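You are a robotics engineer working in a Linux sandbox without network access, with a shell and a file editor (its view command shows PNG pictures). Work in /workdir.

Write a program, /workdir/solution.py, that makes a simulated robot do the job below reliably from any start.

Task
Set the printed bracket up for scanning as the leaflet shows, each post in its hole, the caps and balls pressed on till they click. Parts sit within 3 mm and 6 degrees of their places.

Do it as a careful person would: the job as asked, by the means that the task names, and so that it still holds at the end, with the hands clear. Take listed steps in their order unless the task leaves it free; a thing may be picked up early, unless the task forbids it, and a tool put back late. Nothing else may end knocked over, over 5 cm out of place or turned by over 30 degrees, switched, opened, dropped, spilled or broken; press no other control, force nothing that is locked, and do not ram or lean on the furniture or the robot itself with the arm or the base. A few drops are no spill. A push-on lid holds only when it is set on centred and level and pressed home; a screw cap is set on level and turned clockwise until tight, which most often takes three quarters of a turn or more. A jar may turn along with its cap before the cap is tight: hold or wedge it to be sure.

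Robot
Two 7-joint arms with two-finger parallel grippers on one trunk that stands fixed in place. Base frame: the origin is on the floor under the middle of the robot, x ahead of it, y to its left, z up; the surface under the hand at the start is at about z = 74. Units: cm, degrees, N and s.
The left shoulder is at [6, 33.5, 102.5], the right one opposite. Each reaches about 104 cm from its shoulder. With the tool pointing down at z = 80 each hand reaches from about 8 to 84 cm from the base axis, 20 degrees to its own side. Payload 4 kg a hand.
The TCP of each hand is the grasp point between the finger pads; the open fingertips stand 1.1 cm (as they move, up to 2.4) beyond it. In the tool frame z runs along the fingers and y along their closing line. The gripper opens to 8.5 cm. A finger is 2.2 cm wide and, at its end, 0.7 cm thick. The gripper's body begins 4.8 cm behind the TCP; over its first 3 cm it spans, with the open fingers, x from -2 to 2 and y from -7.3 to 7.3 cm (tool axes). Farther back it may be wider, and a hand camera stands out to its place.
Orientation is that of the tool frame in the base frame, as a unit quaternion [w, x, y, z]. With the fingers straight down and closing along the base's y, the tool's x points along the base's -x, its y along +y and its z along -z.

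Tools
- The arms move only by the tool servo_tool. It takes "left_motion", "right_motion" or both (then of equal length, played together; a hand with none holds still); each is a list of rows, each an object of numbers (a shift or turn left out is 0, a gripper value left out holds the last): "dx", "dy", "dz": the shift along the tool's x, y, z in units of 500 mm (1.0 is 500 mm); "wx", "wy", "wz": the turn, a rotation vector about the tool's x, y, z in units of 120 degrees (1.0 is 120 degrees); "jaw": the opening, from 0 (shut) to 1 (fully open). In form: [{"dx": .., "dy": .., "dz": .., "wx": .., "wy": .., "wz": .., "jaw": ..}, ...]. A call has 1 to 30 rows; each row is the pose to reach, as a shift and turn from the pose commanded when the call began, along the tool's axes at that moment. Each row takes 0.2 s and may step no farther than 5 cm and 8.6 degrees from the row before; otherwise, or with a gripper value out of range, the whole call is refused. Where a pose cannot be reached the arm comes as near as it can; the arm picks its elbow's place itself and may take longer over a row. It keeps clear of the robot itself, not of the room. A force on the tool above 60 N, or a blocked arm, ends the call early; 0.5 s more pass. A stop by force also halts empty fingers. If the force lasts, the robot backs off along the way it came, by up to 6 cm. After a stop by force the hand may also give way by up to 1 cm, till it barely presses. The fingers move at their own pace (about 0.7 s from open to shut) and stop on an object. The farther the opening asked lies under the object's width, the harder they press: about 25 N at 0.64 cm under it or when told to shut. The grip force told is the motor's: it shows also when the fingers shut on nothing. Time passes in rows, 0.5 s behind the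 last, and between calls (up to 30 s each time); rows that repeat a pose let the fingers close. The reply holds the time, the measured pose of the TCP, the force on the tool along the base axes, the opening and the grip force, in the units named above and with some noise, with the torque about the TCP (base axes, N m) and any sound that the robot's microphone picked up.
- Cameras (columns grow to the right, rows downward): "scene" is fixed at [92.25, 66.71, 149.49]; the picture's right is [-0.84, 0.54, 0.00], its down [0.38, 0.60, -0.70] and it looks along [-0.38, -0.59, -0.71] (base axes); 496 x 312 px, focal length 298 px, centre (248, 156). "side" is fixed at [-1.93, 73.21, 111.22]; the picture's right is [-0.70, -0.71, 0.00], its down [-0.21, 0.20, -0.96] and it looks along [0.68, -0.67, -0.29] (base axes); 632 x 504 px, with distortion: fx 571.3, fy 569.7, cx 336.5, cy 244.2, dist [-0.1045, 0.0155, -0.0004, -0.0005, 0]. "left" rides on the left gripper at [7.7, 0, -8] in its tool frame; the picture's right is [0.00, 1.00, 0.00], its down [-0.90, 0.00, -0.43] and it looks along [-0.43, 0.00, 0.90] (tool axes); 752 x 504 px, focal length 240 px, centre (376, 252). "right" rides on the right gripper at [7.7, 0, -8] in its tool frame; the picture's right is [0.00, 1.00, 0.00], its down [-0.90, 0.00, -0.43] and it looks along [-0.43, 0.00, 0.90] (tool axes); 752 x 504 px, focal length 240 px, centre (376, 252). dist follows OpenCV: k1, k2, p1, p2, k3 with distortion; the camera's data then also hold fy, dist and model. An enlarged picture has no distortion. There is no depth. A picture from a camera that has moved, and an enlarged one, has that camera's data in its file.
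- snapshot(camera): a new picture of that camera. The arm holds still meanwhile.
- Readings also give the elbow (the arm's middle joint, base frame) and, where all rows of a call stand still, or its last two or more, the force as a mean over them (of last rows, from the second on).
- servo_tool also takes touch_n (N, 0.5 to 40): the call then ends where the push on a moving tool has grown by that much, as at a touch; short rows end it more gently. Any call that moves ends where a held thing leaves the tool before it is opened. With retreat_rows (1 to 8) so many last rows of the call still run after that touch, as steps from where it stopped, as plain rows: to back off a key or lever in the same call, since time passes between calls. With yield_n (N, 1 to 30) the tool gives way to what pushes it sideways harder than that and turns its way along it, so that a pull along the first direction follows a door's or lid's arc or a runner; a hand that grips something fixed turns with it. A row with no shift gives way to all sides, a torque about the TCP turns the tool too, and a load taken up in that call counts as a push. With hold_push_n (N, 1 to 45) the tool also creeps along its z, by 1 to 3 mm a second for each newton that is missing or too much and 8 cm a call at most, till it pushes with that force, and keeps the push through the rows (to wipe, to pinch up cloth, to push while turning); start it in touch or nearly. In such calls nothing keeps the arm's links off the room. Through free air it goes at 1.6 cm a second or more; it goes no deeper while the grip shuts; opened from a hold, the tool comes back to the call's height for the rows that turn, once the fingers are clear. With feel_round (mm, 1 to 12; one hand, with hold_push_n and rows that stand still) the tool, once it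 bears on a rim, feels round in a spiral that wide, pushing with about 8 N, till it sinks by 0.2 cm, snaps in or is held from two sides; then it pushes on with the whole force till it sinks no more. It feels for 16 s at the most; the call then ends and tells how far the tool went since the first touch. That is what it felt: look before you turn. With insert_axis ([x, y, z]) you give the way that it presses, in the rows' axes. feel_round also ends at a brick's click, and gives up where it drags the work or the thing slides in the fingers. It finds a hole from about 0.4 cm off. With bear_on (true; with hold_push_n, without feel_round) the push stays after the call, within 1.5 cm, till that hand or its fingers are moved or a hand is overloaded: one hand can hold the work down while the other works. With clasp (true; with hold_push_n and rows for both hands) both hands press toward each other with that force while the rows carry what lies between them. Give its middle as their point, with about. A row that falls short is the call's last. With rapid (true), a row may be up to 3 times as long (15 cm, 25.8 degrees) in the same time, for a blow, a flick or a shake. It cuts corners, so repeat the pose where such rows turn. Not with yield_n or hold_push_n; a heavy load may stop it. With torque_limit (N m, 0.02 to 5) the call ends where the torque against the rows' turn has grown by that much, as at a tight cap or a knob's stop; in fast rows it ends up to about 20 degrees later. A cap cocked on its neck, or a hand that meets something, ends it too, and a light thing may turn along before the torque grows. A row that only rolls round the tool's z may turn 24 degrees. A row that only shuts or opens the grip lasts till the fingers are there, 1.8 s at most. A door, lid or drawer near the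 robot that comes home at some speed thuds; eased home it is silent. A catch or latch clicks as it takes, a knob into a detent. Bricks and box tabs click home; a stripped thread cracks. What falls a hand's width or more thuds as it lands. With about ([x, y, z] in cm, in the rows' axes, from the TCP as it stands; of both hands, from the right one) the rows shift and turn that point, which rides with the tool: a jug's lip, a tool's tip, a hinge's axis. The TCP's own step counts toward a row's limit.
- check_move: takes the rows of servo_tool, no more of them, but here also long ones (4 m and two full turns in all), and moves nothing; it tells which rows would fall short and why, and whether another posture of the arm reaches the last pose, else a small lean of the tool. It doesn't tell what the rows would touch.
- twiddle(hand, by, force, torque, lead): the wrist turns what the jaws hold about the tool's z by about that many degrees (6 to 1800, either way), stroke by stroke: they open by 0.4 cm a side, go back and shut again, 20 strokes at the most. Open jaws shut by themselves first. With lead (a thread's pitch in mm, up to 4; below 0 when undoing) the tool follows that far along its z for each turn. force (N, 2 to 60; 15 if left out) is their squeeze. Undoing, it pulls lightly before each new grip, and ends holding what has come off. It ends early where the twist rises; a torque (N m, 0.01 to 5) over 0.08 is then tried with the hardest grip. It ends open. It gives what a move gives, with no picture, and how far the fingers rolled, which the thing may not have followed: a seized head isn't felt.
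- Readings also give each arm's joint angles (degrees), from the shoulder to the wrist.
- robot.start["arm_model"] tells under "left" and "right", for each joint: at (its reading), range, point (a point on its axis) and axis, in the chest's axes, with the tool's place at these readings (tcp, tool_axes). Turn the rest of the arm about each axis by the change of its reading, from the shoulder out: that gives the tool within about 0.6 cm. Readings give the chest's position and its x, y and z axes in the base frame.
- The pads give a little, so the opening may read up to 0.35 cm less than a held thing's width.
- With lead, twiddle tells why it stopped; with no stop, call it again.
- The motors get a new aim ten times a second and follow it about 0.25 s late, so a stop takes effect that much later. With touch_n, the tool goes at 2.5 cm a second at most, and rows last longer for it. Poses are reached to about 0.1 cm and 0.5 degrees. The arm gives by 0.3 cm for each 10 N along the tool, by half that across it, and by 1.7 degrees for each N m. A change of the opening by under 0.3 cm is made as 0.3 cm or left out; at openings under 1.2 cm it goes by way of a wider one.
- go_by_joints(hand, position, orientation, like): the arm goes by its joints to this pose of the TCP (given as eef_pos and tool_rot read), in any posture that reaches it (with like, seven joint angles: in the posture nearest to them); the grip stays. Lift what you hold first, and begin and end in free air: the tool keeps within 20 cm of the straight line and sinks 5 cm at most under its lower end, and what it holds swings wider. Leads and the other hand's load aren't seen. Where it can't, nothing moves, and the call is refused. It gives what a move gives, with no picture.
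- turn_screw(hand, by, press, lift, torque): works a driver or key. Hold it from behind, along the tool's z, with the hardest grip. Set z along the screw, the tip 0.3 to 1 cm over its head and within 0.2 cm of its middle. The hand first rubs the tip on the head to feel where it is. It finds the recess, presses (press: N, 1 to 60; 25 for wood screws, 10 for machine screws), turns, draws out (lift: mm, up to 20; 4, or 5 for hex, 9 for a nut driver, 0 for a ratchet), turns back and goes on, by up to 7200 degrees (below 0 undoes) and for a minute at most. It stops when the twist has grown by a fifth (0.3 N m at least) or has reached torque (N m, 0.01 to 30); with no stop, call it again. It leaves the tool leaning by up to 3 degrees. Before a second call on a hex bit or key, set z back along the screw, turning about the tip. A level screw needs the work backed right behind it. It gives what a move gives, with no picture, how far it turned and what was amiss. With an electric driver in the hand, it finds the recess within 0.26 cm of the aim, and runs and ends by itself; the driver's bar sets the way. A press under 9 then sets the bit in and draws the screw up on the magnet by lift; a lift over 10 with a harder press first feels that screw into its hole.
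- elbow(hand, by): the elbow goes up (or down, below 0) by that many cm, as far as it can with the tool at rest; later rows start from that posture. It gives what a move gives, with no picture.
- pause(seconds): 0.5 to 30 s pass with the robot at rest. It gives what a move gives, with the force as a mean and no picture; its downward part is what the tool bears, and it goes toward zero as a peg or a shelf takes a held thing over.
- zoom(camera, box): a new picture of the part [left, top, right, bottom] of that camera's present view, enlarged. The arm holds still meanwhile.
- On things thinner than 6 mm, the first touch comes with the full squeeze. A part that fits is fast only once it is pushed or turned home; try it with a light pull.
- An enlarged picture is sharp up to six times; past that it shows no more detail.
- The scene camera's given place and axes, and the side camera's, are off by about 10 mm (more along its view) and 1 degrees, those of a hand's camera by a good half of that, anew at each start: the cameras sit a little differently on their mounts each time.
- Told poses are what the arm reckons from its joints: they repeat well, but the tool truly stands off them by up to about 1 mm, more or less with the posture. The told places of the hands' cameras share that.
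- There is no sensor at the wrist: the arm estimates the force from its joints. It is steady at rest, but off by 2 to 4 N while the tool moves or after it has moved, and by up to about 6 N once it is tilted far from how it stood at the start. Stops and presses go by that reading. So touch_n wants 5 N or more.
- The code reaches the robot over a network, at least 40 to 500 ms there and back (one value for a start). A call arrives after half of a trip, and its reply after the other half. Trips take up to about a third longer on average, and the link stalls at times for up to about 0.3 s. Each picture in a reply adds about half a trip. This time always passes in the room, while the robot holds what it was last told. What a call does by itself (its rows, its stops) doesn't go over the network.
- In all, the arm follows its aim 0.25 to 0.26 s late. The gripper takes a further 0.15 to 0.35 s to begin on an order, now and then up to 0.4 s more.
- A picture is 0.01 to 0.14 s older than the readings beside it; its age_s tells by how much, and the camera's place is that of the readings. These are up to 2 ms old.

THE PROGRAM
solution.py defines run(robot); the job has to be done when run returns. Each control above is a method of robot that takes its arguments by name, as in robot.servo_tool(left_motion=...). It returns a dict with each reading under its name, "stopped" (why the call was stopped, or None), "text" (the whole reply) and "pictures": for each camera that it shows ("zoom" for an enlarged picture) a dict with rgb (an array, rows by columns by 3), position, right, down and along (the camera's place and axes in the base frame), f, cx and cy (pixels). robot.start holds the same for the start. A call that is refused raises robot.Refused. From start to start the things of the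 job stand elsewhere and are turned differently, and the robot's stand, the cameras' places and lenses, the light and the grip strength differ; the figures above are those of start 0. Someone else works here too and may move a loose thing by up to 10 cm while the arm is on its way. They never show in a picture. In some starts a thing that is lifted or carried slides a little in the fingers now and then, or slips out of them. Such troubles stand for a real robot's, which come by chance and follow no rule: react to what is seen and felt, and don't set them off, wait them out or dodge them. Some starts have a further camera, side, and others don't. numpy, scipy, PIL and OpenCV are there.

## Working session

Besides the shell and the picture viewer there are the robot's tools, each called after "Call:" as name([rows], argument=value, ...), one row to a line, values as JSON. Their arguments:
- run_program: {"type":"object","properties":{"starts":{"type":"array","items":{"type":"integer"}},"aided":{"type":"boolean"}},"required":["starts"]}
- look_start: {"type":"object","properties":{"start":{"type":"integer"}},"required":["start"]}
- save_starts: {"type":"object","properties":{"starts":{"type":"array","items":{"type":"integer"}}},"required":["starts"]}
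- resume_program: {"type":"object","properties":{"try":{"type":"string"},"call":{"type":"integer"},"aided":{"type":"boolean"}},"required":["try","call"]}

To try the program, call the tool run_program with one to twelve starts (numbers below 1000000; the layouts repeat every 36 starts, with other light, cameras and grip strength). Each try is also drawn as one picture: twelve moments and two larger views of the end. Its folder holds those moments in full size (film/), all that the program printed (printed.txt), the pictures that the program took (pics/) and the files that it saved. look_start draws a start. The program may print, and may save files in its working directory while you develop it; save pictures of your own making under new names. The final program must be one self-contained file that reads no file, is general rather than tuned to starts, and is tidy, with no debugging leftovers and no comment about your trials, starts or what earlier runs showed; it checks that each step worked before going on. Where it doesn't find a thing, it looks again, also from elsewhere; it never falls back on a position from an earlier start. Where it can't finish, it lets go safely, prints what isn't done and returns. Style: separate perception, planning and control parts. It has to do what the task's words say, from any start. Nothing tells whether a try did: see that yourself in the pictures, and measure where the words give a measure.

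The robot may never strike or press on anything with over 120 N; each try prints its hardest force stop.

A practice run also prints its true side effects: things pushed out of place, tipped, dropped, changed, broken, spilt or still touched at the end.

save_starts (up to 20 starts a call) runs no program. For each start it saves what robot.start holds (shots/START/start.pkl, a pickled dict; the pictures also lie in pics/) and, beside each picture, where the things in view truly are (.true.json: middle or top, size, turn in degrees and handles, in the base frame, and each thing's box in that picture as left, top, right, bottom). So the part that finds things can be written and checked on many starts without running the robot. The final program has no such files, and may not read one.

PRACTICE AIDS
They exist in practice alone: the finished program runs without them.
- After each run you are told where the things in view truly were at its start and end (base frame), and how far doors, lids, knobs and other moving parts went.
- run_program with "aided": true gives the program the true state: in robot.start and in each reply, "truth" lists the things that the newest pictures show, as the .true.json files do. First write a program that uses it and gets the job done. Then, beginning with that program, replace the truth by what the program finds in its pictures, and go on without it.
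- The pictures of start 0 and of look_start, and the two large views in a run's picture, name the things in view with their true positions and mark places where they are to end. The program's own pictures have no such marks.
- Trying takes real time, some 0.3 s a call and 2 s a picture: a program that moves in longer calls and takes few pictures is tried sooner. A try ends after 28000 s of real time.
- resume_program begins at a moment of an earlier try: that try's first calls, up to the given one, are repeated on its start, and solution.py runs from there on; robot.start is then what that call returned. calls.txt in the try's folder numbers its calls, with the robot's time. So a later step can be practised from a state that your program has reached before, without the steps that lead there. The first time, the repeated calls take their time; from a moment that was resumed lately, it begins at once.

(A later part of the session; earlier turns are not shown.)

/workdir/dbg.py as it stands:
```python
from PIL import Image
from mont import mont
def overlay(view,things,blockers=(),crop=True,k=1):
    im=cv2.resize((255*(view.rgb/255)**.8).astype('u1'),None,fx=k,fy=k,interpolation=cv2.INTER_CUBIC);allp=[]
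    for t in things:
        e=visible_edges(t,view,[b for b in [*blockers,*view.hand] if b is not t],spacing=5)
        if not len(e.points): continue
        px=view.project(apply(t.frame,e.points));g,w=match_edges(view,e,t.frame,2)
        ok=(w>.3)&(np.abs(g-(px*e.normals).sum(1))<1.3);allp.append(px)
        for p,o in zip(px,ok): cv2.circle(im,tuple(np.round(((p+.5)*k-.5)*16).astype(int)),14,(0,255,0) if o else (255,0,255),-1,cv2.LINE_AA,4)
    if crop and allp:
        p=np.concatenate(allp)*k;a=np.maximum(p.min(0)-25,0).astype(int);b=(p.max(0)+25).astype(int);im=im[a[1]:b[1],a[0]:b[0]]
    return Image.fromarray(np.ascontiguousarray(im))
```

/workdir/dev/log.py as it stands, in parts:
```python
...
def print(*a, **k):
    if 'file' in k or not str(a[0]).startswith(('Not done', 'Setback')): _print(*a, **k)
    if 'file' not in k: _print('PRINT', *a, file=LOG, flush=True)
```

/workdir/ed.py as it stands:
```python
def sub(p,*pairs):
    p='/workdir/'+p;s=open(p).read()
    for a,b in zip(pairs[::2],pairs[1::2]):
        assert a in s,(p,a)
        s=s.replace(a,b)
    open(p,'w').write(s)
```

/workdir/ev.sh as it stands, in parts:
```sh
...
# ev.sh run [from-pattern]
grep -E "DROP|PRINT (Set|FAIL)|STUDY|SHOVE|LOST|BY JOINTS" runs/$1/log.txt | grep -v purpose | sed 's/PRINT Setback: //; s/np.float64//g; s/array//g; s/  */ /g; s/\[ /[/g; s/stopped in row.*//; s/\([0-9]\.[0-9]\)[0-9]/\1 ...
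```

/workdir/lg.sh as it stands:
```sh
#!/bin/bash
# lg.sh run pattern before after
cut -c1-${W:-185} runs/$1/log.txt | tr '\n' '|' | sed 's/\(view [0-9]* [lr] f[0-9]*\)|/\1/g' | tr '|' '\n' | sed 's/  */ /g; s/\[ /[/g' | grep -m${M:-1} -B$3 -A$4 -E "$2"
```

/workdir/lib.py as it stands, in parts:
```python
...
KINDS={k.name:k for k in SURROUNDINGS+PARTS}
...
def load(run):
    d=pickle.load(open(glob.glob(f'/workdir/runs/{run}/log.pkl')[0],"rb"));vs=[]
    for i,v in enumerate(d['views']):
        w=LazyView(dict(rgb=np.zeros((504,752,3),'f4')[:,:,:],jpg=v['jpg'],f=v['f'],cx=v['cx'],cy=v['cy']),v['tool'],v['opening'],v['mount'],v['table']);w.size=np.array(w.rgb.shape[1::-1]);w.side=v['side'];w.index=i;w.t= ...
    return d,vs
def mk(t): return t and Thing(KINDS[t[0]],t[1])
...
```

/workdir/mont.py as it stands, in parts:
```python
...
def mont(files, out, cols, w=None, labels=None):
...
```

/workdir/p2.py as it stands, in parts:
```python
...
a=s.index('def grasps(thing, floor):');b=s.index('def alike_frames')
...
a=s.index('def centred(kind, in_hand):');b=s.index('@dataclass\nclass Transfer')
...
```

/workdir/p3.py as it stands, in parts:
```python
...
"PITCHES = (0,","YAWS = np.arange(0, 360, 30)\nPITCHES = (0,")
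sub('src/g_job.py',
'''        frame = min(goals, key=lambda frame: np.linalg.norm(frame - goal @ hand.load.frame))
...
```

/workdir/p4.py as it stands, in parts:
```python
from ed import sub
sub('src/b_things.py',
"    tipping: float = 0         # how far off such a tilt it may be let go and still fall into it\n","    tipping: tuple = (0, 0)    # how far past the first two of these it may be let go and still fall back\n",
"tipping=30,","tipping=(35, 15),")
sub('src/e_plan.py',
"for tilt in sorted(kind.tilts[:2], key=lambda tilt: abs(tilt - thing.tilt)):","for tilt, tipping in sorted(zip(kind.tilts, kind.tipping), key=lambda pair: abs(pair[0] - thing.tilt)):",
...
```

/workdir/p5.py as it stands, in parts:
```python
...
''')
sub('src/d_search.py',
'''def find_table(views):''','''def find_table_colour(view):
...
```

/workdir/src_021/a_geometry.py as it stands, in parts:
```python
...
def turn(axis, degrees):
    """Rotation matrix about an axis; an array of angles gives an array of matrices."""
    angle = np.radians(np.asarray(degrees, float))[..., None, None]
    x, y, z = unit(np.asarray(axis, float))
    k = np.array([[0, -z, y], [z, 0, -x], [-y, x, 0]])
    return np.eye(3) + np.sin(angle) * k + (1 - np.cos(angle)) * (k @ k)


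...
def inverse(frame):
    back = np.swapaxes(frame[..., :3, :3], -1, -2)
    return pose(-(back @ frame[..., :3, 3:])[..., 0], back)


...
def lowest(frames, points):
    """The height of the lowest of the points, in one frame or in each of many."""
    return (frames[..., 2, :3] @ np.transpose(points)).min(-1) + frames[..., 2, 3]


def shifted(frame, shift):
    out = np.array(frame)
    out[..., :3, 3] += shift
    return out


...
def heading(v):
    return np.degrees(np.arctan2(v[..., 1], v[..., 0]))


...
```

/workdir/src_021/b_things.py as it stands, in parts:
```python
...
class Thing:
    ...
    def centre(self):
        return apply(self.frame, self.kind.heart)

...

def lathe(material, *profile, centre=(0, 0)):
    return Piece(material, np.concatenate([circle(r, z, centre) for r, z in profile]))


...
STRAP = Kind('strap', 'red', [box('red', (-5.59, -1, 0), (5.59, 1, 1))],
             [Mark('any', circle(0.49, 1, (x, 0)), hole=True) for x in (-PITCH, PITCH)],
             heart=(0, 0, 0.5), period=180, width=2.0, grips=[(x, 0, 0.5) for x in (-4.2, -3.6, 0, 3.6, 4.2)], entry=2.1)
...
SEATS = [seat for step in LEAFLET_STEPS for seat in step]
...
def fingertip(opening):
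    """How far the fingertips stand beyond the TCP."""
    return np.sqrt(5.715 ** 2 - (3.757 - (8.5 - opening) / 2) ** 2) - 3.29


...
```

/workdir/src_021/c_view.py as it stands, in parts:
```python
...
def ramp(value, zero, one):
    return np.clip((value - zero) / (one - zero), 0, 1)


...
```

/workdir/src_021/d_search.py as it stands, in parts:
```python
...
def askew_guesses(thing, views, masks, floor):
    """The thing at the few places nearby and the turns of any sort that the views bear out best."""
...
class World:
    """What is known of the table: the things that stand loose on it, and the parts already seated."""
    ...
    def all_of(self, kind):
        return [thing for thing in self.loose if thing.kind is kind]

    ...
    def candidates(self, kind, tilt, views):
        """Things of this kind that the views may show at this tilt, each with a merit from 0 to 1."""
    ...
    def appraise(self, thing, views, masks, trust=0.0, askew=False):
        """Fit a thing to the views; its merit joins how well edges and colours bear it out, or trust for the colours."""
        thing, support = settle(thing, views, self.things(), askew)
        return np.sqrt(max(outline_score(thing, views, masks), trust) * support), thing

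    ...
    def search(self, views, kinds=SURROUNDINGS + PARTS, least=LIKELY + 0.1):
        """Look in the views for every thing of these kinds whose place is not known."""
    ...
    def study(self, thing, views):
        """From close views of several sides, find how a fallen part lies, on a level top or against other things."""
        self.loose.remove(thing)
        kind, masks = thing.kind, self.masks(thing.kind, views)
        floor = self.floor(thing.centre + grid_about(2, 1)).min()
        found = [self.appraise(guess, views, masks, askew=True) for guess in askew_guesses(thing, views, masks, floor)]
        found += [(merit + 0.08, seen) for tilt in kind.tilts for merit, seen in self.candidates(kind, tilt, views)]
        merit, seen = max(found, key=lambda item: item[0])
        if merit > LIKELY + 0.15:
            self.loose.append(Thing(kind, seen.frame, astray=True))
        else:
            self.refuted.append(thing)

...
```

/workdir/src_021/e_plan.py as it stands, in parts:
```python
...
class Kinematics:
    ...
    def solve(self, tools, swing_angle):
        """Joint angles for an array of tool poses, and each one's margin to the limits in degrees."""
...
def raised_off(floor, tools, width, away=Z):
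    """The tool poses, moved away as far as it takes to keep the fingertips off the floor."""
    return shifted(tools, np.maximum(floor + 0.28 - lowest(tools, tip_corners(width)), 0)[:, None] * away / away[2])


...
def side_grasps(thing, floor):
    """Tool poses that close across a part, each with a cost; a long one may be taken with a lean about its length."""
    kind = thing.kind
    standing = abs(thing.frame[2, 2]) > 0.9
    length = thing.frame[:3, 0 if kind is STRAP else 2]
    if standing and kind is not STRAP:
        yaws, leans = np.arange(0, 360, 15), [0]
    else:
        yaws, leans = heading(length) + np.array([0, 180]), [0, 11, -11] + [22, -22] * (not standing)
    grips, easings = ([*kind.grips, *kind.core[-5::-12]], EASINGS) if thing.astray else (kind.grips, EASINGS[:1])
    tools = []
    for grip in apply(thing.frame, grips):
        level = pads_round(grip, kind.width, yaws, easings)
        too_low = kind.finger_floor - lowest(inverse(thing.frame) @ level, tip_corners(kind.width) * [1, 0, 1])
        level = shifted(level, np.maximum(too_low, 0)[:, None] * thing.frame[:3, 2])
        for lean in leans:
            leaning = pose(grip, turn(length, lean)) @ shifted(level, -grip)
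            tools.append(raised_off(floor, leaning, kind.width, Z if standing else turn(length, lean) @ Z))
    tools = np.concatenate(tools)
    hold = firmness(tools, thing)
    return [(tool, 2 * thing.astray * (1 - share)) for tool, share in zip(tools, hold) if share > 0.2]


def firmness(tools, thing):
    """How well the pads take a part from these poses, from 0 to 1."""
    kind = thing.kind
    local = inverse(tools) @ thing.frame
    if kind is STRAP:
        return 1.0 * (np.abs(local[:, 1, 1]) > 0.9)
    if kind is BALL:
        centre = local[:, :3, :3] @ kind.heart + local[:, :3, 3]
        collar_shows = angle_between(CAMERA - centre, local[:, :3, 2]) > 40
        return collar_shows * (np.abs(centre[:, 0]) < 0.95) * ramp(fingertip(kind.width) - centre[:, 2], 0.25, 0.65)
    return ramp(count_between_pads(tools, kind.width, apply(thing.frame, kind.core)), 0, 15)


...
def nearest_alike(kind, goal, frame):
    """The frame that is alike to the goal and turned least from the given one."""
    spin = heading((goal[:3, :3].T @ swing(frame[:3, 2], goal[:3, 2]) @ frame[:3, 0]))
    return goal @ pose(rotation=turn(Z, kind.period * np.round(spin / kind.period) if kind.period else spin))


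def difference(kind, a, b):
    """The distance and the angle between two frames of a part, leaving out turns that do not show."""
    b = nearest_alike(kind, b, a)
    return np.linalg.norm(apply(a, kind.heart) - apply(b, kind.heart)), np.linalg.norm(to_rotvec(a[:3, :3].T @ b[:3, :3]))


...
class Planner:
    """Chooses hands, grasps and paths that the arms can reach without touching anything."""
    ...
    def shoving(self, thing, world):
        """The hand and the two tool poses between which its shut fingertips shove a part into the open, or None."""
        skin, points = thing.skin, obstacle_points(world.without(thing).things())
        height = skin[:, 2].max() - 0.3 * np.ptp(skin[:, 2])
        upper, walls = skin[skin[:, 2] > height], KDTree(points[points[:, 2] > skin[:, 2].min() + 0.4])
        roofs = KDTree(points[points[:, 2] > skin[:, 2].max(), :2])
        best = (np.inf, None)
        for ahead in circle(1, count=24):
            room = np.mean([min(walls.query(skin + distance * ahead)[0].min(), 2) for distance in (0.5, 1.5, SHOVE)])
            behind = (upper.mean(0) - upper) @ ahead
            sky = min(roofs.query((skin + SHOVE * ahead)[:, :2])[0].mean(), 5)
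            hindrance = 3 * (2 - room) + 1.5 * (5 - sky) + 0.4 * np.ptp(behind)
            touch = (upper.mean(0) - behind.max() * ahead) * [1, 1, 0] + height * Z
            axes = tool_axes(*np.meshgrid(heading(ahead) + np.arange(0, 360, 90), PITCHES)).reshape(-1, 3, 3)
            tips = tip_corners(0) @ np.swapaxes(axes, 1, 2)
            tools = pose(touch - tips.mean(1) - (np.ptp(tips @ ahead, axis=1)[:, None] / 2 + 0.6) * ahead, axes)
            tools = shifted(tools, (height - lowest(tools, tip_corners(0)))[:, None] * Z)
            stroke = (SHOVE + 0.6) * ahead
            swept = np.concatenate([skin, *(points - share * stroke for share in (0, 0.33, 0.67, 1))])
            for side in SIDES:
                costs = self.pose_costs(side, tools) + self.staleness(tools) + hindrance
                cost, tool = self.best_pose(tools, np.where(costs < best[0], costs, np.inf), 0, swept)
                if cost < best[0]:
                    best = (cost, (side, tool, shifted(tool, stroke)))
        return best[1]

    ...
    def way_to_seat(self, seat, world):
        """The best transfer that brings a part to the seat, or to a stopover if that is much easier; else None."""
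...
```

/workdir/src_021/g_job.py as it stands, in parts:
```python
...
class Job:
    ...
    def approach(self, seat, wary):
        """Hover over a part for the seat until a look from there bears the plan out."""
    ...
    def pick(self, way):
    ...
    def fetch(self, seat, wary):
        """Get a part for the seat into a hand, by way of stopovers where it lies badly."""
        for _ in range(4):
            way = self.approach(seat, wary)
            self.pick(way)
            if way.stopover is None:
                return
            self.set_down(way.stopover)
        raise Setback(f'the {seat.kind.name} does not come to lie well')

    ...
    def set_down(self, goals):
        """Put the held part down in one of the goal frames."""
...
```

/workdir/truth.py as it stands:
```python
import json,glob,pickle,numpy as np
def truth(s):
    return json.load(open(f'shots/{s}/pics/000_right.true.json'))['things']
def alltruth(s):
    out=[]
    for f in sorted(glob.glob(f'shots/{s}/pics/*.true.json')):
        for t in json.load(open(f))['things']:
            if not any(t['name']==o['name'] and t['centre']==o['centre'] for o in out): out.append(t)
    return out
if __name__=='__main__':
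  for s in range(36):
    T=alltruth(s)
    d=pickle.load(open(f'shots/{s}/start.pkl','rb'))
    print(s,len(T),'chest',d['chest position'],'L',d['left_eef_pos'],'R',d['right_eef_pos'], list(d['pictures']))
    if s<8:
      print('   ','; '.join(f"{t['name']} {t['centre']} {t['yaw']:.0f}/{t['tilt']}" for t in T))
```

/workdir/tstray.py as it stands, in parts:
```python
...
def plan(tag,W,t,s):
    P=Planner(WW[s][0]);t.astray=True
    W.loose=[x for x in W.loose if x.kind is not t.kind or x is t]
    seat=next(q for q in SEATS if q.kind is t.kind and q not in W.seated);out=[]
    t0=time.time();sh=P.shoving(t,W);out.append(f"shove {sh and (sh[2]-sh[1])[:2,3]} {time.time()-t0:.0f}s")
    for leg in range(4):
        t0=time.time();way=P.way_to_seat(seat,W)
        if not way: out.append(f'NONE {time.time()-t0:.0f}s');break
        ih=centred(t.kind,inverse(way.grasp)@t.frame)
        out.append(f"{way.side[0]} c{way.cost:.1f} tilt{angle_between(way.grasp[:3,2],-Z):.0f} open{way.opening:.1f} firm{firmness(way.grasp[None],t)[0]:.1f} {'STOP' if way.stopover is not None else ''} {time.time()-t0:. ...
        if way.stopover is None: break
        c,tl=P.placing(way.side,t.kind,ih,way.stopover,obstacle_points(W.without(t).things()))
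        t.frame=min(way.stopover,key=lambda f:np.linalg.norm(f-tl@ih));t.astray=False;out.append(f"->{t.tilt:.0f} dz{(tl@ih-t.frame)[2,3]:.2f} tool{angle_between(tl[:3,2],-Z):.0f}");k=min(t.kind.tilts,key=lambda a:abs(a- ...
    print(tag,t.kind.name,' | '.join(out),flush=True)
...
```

```bash
cd /workdir && grep -nE "way |SEAT|Setback|LOST" runs/021_start34/log.txt | sed -n '5,36p' | sed 's/  */ /g; s/\[ /[/g' | cut -c1-110; M=2 W=130 ./lg.sh 021_start34 "the strap is not in" 5 0
```

```text
70:PRINT Setback: the rest post is not between the fingers.
71:SEAT 1 rest post #1 real 169
75: way left cost0.6 tilt10 at[38.72 36.91 78.1 ] open4.0 
84: way left cost1.0 tilt10 at[38.52 36.85 78.06] open4.0 
111:SEAT 2 rest post #0 real 244
112: way right cost5.1 tilt30 at[39.73 12.58 76.9 ] open4.0 
124: LOST [68.1, 8.33, 84.66] 0.0 stopped in row 25 (right hand): the held thing left the tool; the commanded 
126:PRINT Setback: the rest post is not in the fingers.
127:SEAT 2 rest post #1 real 274
137: way left cost3.8 tilt22 at[81.21 2.21 77.17] open4.0 STOPOVER
145: way left cost4.2 tilt22 at[81.22 2.2 77.17] open4.0 STOPOVER
163: way left cost5.0 tilt45 at[45.13 -10.76 76.75] open4.0 
172: way left cost0.5 tilt0 at[46.37 -10.77 77.17] open4.0 STOPOVER
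191: way left cost4.8 tilt45 at[45.16 -9.17 76.75] open4.0 
200: way left cost0.8 tilt0 at[47.59 -9.21 76.67] open4.0 STOPOVER
207: way left cost1.8 tilt10 at[46.06 -9.2 76.83] open4.0 STOPOVER
225: way left cost4.7 tilt45 at[47.96 -7.35 76.75] open4.0 
234: way left cost6.1 tilt45 at[47.82 -7.32 76.75] open4.0 STOPOVER
253:PRINT Setback: the rest post does not come to lie well.
254:SEAT 2 rest post #2 real 653
257: way left cost0.0 tilt0 at[46.97 -8.9 77.94] open4.0 
284:SEAT 3 clamp post #0 real 689
285: way left cost0.4 tilt10 at[75.11 21.77 78.17] open3.6 
312:SEAT 4 clamp post #0 real 723
313: way left cost1.7 tilt20 at[86.16 36.21 78.24] open3.6 
340:SEAT 5 bracket #0 real 757
341: way left cost0.5 tilt10 at[76.78 34.3 77.69] open5.8 
352: LOST [76.74, 34.17, 89.17] 2.88 stopped in row 5 (left hand): the held thing left the tool; the commanded
355:PRINT Setback: the bracket is not in the fingers.
356:SEAT 5 bracket #1 real 776
360: way left cost0.6 tilt10 at[76.23 33.8 77.68] open5.8 
371: way left cost0.5 tilt10 at[75.96 34.63 77.62] open5.8 
 t810 r n4 {'touch_n': 8.0} at[79.01 -15.94 77.06] e[-0.03 0.02 -0.05] r0.3 w3.85 g0.1 F[0.7, 2.0, 2.1]
 view 107 r f365 refind strap [79.66 -11.57 74.5 ] [-0.02 0. -0. ] rot[0. 0. -0.11] merit0.86/0.86
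 t813 r n4 at[78.99 -15.94 77.14] e[-0.02 0. 0.08] r0.1 w1.84 g35.3 F[0.2, 1.6, 2.9]
 LOST [79.02, -15.93, 77.41] 0.0 stopped in row 1 (right hand): the held thing left the tool; the commanded pose is now the mea
 t815 r n4 at[79. -15.94 77.45] e[-0.02 -0.01 0.04] r0.0 w2.88 g0.1 F[0.9, 1.6, 0.6]
PRINT Setback: the strap is not in the fingers.
--
 view 113 r f240 t854 r n2 at[79.77 -16.77 82.53] e[0.03 -0.02 -0.07] r0.3 w3.82 g0.1 F[1.5, 1.1, 2.6]
 t857 r n4 {'touch_n': 8.0} at[79.76 -16.73 77.12] e[0.02 0.02 0.02] r0.2 w3.82 g0.1 F[0.9, 1.3, 2.7]
 view 114 r f662 refind strap [80.37 -11.73 74.95] [-0.02 -0.14 -0.02] rot[-0. -0. -0.25] merit0.74/0.74
 t860 r n4 at[79.77 -16.73 77.33] e[0.01 0. 0.21] r0.2 w0.0 g27.6 F[1.5, 1.1, 3.9]
 t862 r n4 at[79.8 -16.74 77.12] e[0.03 -0.01 -0.21] r0.0 w2.88 g0.1 F[1.4, 1.9, 2.1]
PRINT Setback: the strap is not in the fingers.
```

```bash
cd /workdir && grep -nE "way |STUDY|Setback|LOST|refind strap| n4 at|SEAT" runs/021_start34/log.txt | awk -F: '$1>385 && $1<520' | sed 's/  */ /g; s/\[ /[/g; s/e\[.*\] r/r/' | cut -c1-120 | grep -v "w2.88\|w4\.\|w3\." | head -34; python -c "
from lib import *
d,vs=load('021_start34')
ev=[e for e in d['events'] if e[2][0]=='strap' and e[0] in('study','refind')];print([(e[0][0],e[1]) for e in ev])
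ims=[]
for e in ev[1:10]:
    ims.append(overlay(vs[e[1]],[mk(e[3] or e[2])],[],crop=False))
mont(ims,'v/a.png',3,420)"
```

```text
399:SEAT 6 strap #0 real 909
400: way right cost2.1 tilt15 at[79.09 -15.92 77.11] open3.8 
404: refind strap [79.73 -11.53 74.5 ] [-0.07 -0.04 -0. ] rot[0. 0. 0.16] merit0.89/0.89
409: refind strap [79.66 -11.57 74.5 ] [-0.02 0. -0. ] rot[0. 0. -0.11] merit0.86/0.86
411: LOST [79.02, -15.93, 77.41] 0.0 stopped in row 1 (right hand): the held thing left the tool; the commanded pose is 
413:PRINT Setback: the strap is not in the fingers.
414:SEAT 6 strap #1 real 931
418: way right cost2.5 tilt15 at[79.98 -15.92 77.11] open3.8 
425: STUDY strap [80.45 -11.52 74.5 ] 0 -> [(array([80.18, -11.52, 74.96]), 0)] 0.96
426: way right cost2.7 tilt15 at[79.55 -16.54 77.11] open3.8 
429: refind strap [80.18 -11.52 74.96] [0.19 -0.21 -0.01] rot[-0. -0. 0.04] merit0.86/0.86
434: refind strap [80.37 -11.73 74.95] [-0.02 -0.14 -0.02] rot[-0. -0. -0.25] merit0.74/0.74
437:PRINT Setback: the strap is not in the fingers.
438:SEAT 6 strap #2 real 992
442: way right cost3.0 tilt15 at[81.4 -15.85 77.11] open3.8 
445: refind strap [80.82 -11.45 74.5 ] [-0.02 0.01 0.01] rot[0. 0. -0.13] merit0.91/0.91
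450: refind strap [80.8 -11.45 74.51] [0.01 0.01 0. ] rot[0. 0. 0.05] merit0.89/0.89
453:PRINT Setback: the strap is not in the fingers.
454:SEAT 6 strap #3 real 1009
458: way left cost3.8 tilt32 at[79.78 -6.7 77.19] open3.8 
468: STUDY strap [81.64 -11.18 74.5 ] 0 -> [(array([81.7 , -11.21, 74.52]), 0)] 0.91
469: way left cost3.6 tilt23 at[79.54 -6.28 77.19] open3.8 
473: refind strap [81.7 -11.21 74.52] [0.04 -0.02 -0. ] rot[0. 0. -0.03] merit0.87/0.87
478: refind strap [81.74 -11.24 74.52] [-0.05 0. 0. ] rot[0. 0. -0.02] merit0.91/0.91
480: LOST [79.54, -6.41, 80.23] 0.0 stopped in row 4 (left hand): the held thing left the tool; the commanded pose is no
482:PRINT Setback: the strap is not in the fingers.
483:SEAT 6 strap #4 real 1087
487: way left cost4.5 tilt32 at[80.15 -6.27 77.19] open3.8 
490: refind strap [81.67 -10.88 74.5 ] [-0.04 0.11 0.01] rot[0. 0. -0.01] merit0.90/0.90
495: refind strap [81.63 -10.77 74.51] [-0.02 -0.01 -0. ] rot[0. 0. 0.11] merit0.84/0.84
514:SEAT 7 cap #0 real 1142
515: way left cost0.3 tilt10 at[74.46 14.06 76.85] open4.0 
[('r', 105), ('r', 107), ('s', 109), ('s', 110), ('s', 111), ('r', 112), ('r', 114), ('r', 116), ('r', 118), ('s', 120), ('s', 121), ('s', 122), ('r', 123), ('r', 125), ('r', 127), ('r', 129)]
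```

View /workdir/v/a.png

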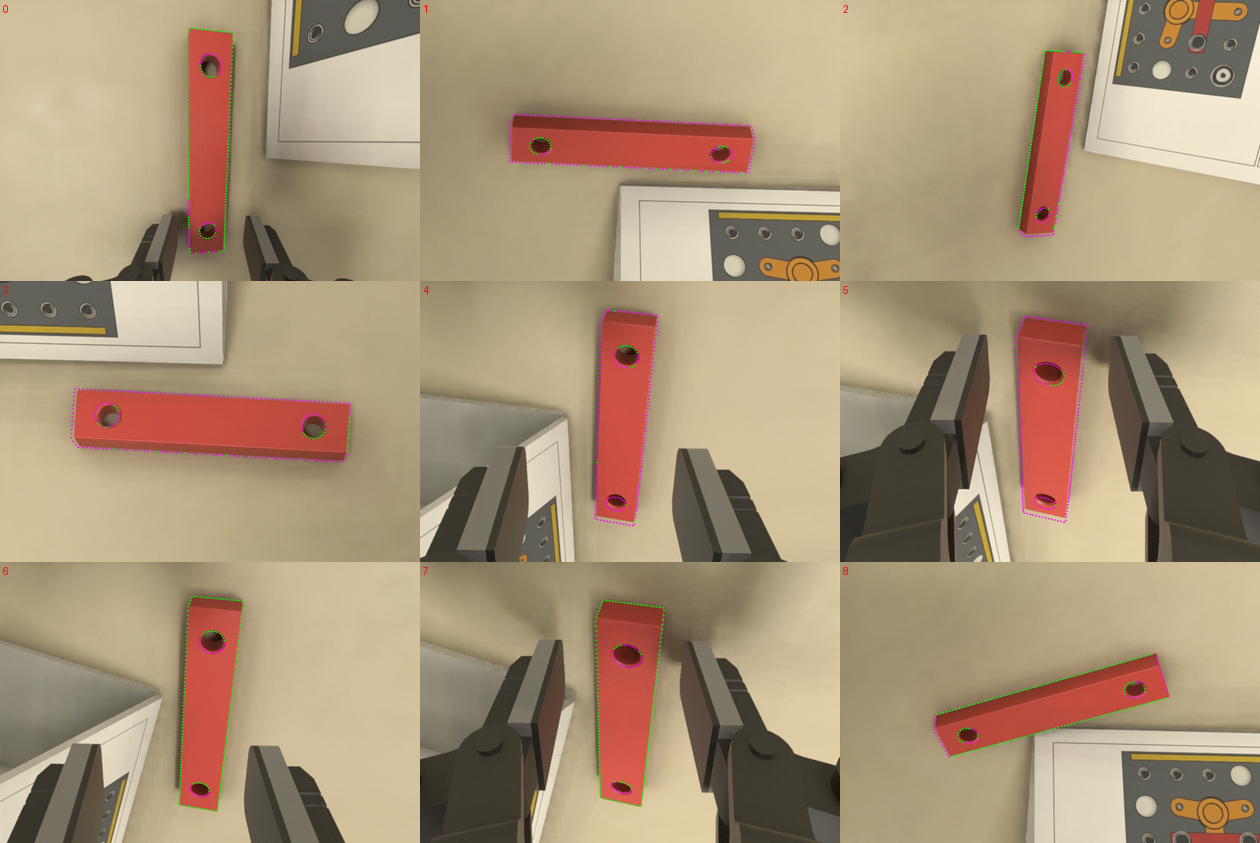

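```bash
cd /workdir && python - <<'E'
from ed import sub
sub('src/e_plan.py',
"""        yaws, leans = heading(length) + np.array([0, 180]), [0, 11, -11] + [22, -22] * (not standing)
""","""        yaws = heading(length) + np.array([0, 180])
        leans = np.array([0, 1, -1, 2, -2]) * (4.5 if standing else 11)
""",
"""            tools.append(raised_off(floor, leaning, kind.width, Z if standing else turn(length, lean) @ Z))
""","""            if standing and lean:
                leaning = shifted(leaning, -Z)
                tools.append(raised_off(floor - 0.15, leaning, kind.width))
            else:
                tools.append(raised_off(floor, leaning, kind.width, turn(length, lean) @ Z))
""",
"""        return 1.0 * (np.abs(local[:, 1, 1]) > 0.9)
""","""        tips = [lowest(inverse(local), [(x, y, fingertip(kind.width)) for x in (-1.1, 1.1)]) for y in (-1, 1)]
        return (np.abs(local[:, 1, 1]) > 0.9) * ramp(kind.length - np.maximum(*tips), 0.25, 0.7)
""",
"""            hindrance = 3 * (2 - room) + 1.5 * (5 - sky) + 0.4 * np.ptp(behind)
""","""            outward = ahead[0] * ramp(thing.centre[0], 70, 80)
            hindrance = 3 * (2 - room) + 1.5 * (5 - sky) + 0.4 * np.ptp(behind) + 4 * (outward + 1)
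""")
sub('src/d_search.py',
"""        found = [self.appraise(guess, views, masks, askew=True) for guess in askew_guesses(thing, views, masks, floor)]
        found += [(merit + 0.08, seen) for tilt in kind.tilts for merit, seen in self.candidates(kind, tilt, views)]
        merit, seen = max(found, key=lambda item: item[0])
""","""        resting = [(merit + 0.08, seen) for tilt in kind.tilts for merit, seen in self.candidates(kind, tilt, views)]
        askew = [self.appraise(guess, views, masks, askew=True) for guess in askew_guesses(thing, views, masks, floor)]
        askew = [(merit, seen) for merit, seen in askew
                 if not any(np.less(difference(kind, seen.frame, other.frame), (0.8, 3)).all() for _, other in resting)]
        merit, seen = max(resting + askew, key=lambda item: item[0])
""")
sub('src/g_job.py',
"""        for _ in range(4):
            way = self.approach(seat, wary)
            self.pick(way)
            if way.stopover is None:
                return
            self.set_down(way.stopover)
""","""        for leg in range(4):
            way = self.approach(seat, wary and not leg)
            self.pick(way)
            if way.stopover is None:
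                return
            self.set_down(way.stopover)
            self.planner.tried.clear()
""")
# geometry helpers used by perception move up to the things part
import re
p=open('src/e_plan.py').read()
m=re.search(r'def nearest_alike.*?(?=def sits_on)',p,re.S);blk=m.group(0)
open('src/e_plan.py','w').write(p.replace(blk,''))
b=open('src/b_things.py').read()
b=b.replace("def lathe(material",blk+"def lathe(material");open('src/b_things.py','w').write(b)
E
cat > tstrap.py <<'E'
exec(open('lib.py').read())
W=pickle.load(open('worlds.pkl','rb'));out=[]
for s in sorted(W):
    st,l=W[s];w=World([Thing(KINDS[n],f) for n,f in l]);P=Planner(st)
    if not w.all_of(STRAP): continue
    for seat in SEATS[:6]:
        if w.all_of(seat.kind): w.loose.remove(w.all_of(seat.kind)[0])
        w.seated.append(seat)
    way=P.way_to_seat(SEATS[6],w);t=w.all_of(STRAP)[0]
    if not way or abs(way.grasp[2,1])>.01 or way.cost>1.5: print(s,t.centre,way and (way.side,round(way.cost,1),round(np.degrees(way.grasp[2,1]),1),firmness(way.grasp[None],t),way.opening,way.stopover is not None,P.arms[way.side].solve(way.grasp,0)[1]))
print(len(W))
E
python tstrap.py | sed 's/np.float64//g'
```

```text
7 [ 83.2 -23.9  74.5] ('right', (2.8), (9.0), array([0.44]), 3.8, False, array([22.53]))
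13 [80.5 -1.8 74.5] ('right', (2.5), (0.0), array([1.]), 3.8, False, array([25.12]))
34 [ 79.7 -11.6  74.5] ('right', (1.8), (9.0), array([0.44]), 3.8, False, array([38.28]))
36
```

```bash
cd /workdir && ls && wc -l src/*.py && cat mk.sh && diff -r src src_021 | head -150
```

```text
arm0.py
base.py
c1.py
c2.py
col.py
dbg.py
dev
dims.py
e1.py
e2.py
e3.py
e4.py
ed.py
ev.sh
kin.py
lg.sh
lib.py
m1.py
m2.py
m3.py
m4.py
m5.py
mk.sh
mont.py
p1.py
p2.py
p3.py
p4.py
p5.py
pics
runs
shots
solution.py
src
src_014
src_017
src_021
start0
study.pkl
t.py
t1.py
t2.py
t3.py
tb2.py
tball.py
terr.py
tflip.py
thand.py
thard.py
tih.py
tlink.py
tpl.py
tplan.py
tplate.py
tpn.py
tpress.py
tref.py
troute.py
truth.py
tseat.py
tstrap.py
tstray.py
tstudy.py
tsurv.py
twhy.py
v
worlds.pkl
  102 src/a_geometry.py
  279 src/b_things.py
  248 src/c_view.py
  421 src/d_search.py
  442 src/e_plan.py
  161 src/f_control.py
  395 src/g_job.py
 2048 total
#!/bin/bash
# mk.sh [dev files...]
cd /workdir; cat src/*.py "$@" > solution.py; python -c "import ast;ast.parse(open('solution.py').read())"
diff -r src/b_things.py src_021/b_things.py
127,138d126
< def nearest_alike(kind, goal, frame):
<     """The frame that is alike to the goal and turned least from the given one."""
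<     spin = heading((goal[:3, :3].T @ swing(frame[:3, 2], goal[:3, 2]) @ frame[:3, 0]))
<     return goal @ pose(rotation=turn(Z, kind.period * np.round(spin / kind.period) if kind.period else spin))
< 
< 
< def difference(kind, a, b):
<     """The distance and the angle between two frames of a part, leaving out turns that do not show."""
<     b = nearest_alike(kind, b, a)
<     return np.linalg.norm(apply(a, kind.heart) - apply(b, kind.heart)), np.linalg.norm(to_rotvec(a[:3, :3].T @ b[:3, :3]))
< 
< 
diff -r src/d_search.py src_021/d_search.py
282,286c282,284
<         resting = [(merit + 0.08, seen) for tilt in kind.tilts for merit, seen in self.candidates(kind, tilt, views)]
<         askew = [self.appraise(guess, views, masks, askew=True) for guess in askew_guesses(thing, views, masks, floor)]
<         askew = [(merit, seen) for merit, seen in askew
<                  if not any(np.less(difference(kind, seen.frame, other.frame), (0.8, 3)).all() for _, other in resting)]
<         merit, seen = max(resting + askew, key=lambda item: item[0])
---
>         found = [self.appraise(guess, views, masks, askew=True) for guess in askew_guesses(thing, views, masks, floor)]
>         found += [(merit + 0.08, seen) for tilt in kind.tilts for merit, seen in self.candidates(kind, tilt, views)]
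>         merit, seen = max(found, key=lambda item: item[0])
diff -r src/e_plan.py src_021/e_plan.py
133,134c133
<         yaws = heading(length) + np.array([0, 180])
<         leans = np.array([0, 1, -1, 2, -2]) * (4.5 if standing else 11)
---
>         yaws, leans = heading(length) + np.array([0, 180]), [0, 11, -11] + [22, -22] * (not standing)
143,147c142
<             if standing and lean:
<                 leaning = shifted(leaning, -Z)
<                 tools.append(raised_off(floor - 0.15, leaning, kind.width))
<             else:
<                 tools.append(raised_off(floor, leaning, kind.width, turn(length, lean) @ Z))
---
>             tools.append(raised_off(floor, leaning, kind.width, Z if standing else turn(length, lean) @ Z))
158,159c153
<         tips = [lowest(inverse(local), [(x, y, fingertip(kind.width)) for x in (-1.1, 1.1)]) for y in (-1, 1)]
<         return (np.abs(local[:, 1, 1]) > 0.9) * ramp(kind.length - np.maximum(*tips), 0.25, 0.7)
---
>         return 1.0 * (np.abs(local[:, 1, 1]) > 0.9)
188a183,194
> def nearest_alike(kind, goal, frame):
>     """The frame that is alike to the goal and turned least from the given one."""
>     spin = heading((goal[:3, :3].T @ swing(frame[:3, 2], goal[:3, 2]) @ frame[:3, 0]))
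>     return goal @ pose(rotation=turn(Z, kind.period * np.round(spin / kind.period) if kind.period else spin))
> 
> 
> def difference(kind, a, b):
>     """The distance and the angle between two frames of a part, leaving out turns that do not show."""
>     b = nearest_alike(kind, b, a)
>     return np.linalg.norm(apply(a, kind.heart) - apply(b, kind.heart)), np.linalg.norm(to_rotvec(a[:3, :3].T @ b[:3, :3]))
> 
> 
302,303c308
<             outward = ahead[0] * ramp(thing.centre[0], 70, 80)
<             hindrance = 3 * (2 - room) + 1.5 * (5 - sky) + 0.4 * np.ptp(behind) + 4 * (outward + 1)
---
>             hindrance = 3 * (2 - room) + 1.5 * (5 - sky) + 0.4 * np.ptp(behind)
diff -r src/g_job.py src_021/g_job.py
188,189c188,189
<         for leg in range(4):
<             way = self.approach(seat, wary and not leg)
---
>         for _ in range(4):
>             way = self.approach(seat, wary)
194d193
<             self.planner.tried.clear()
```

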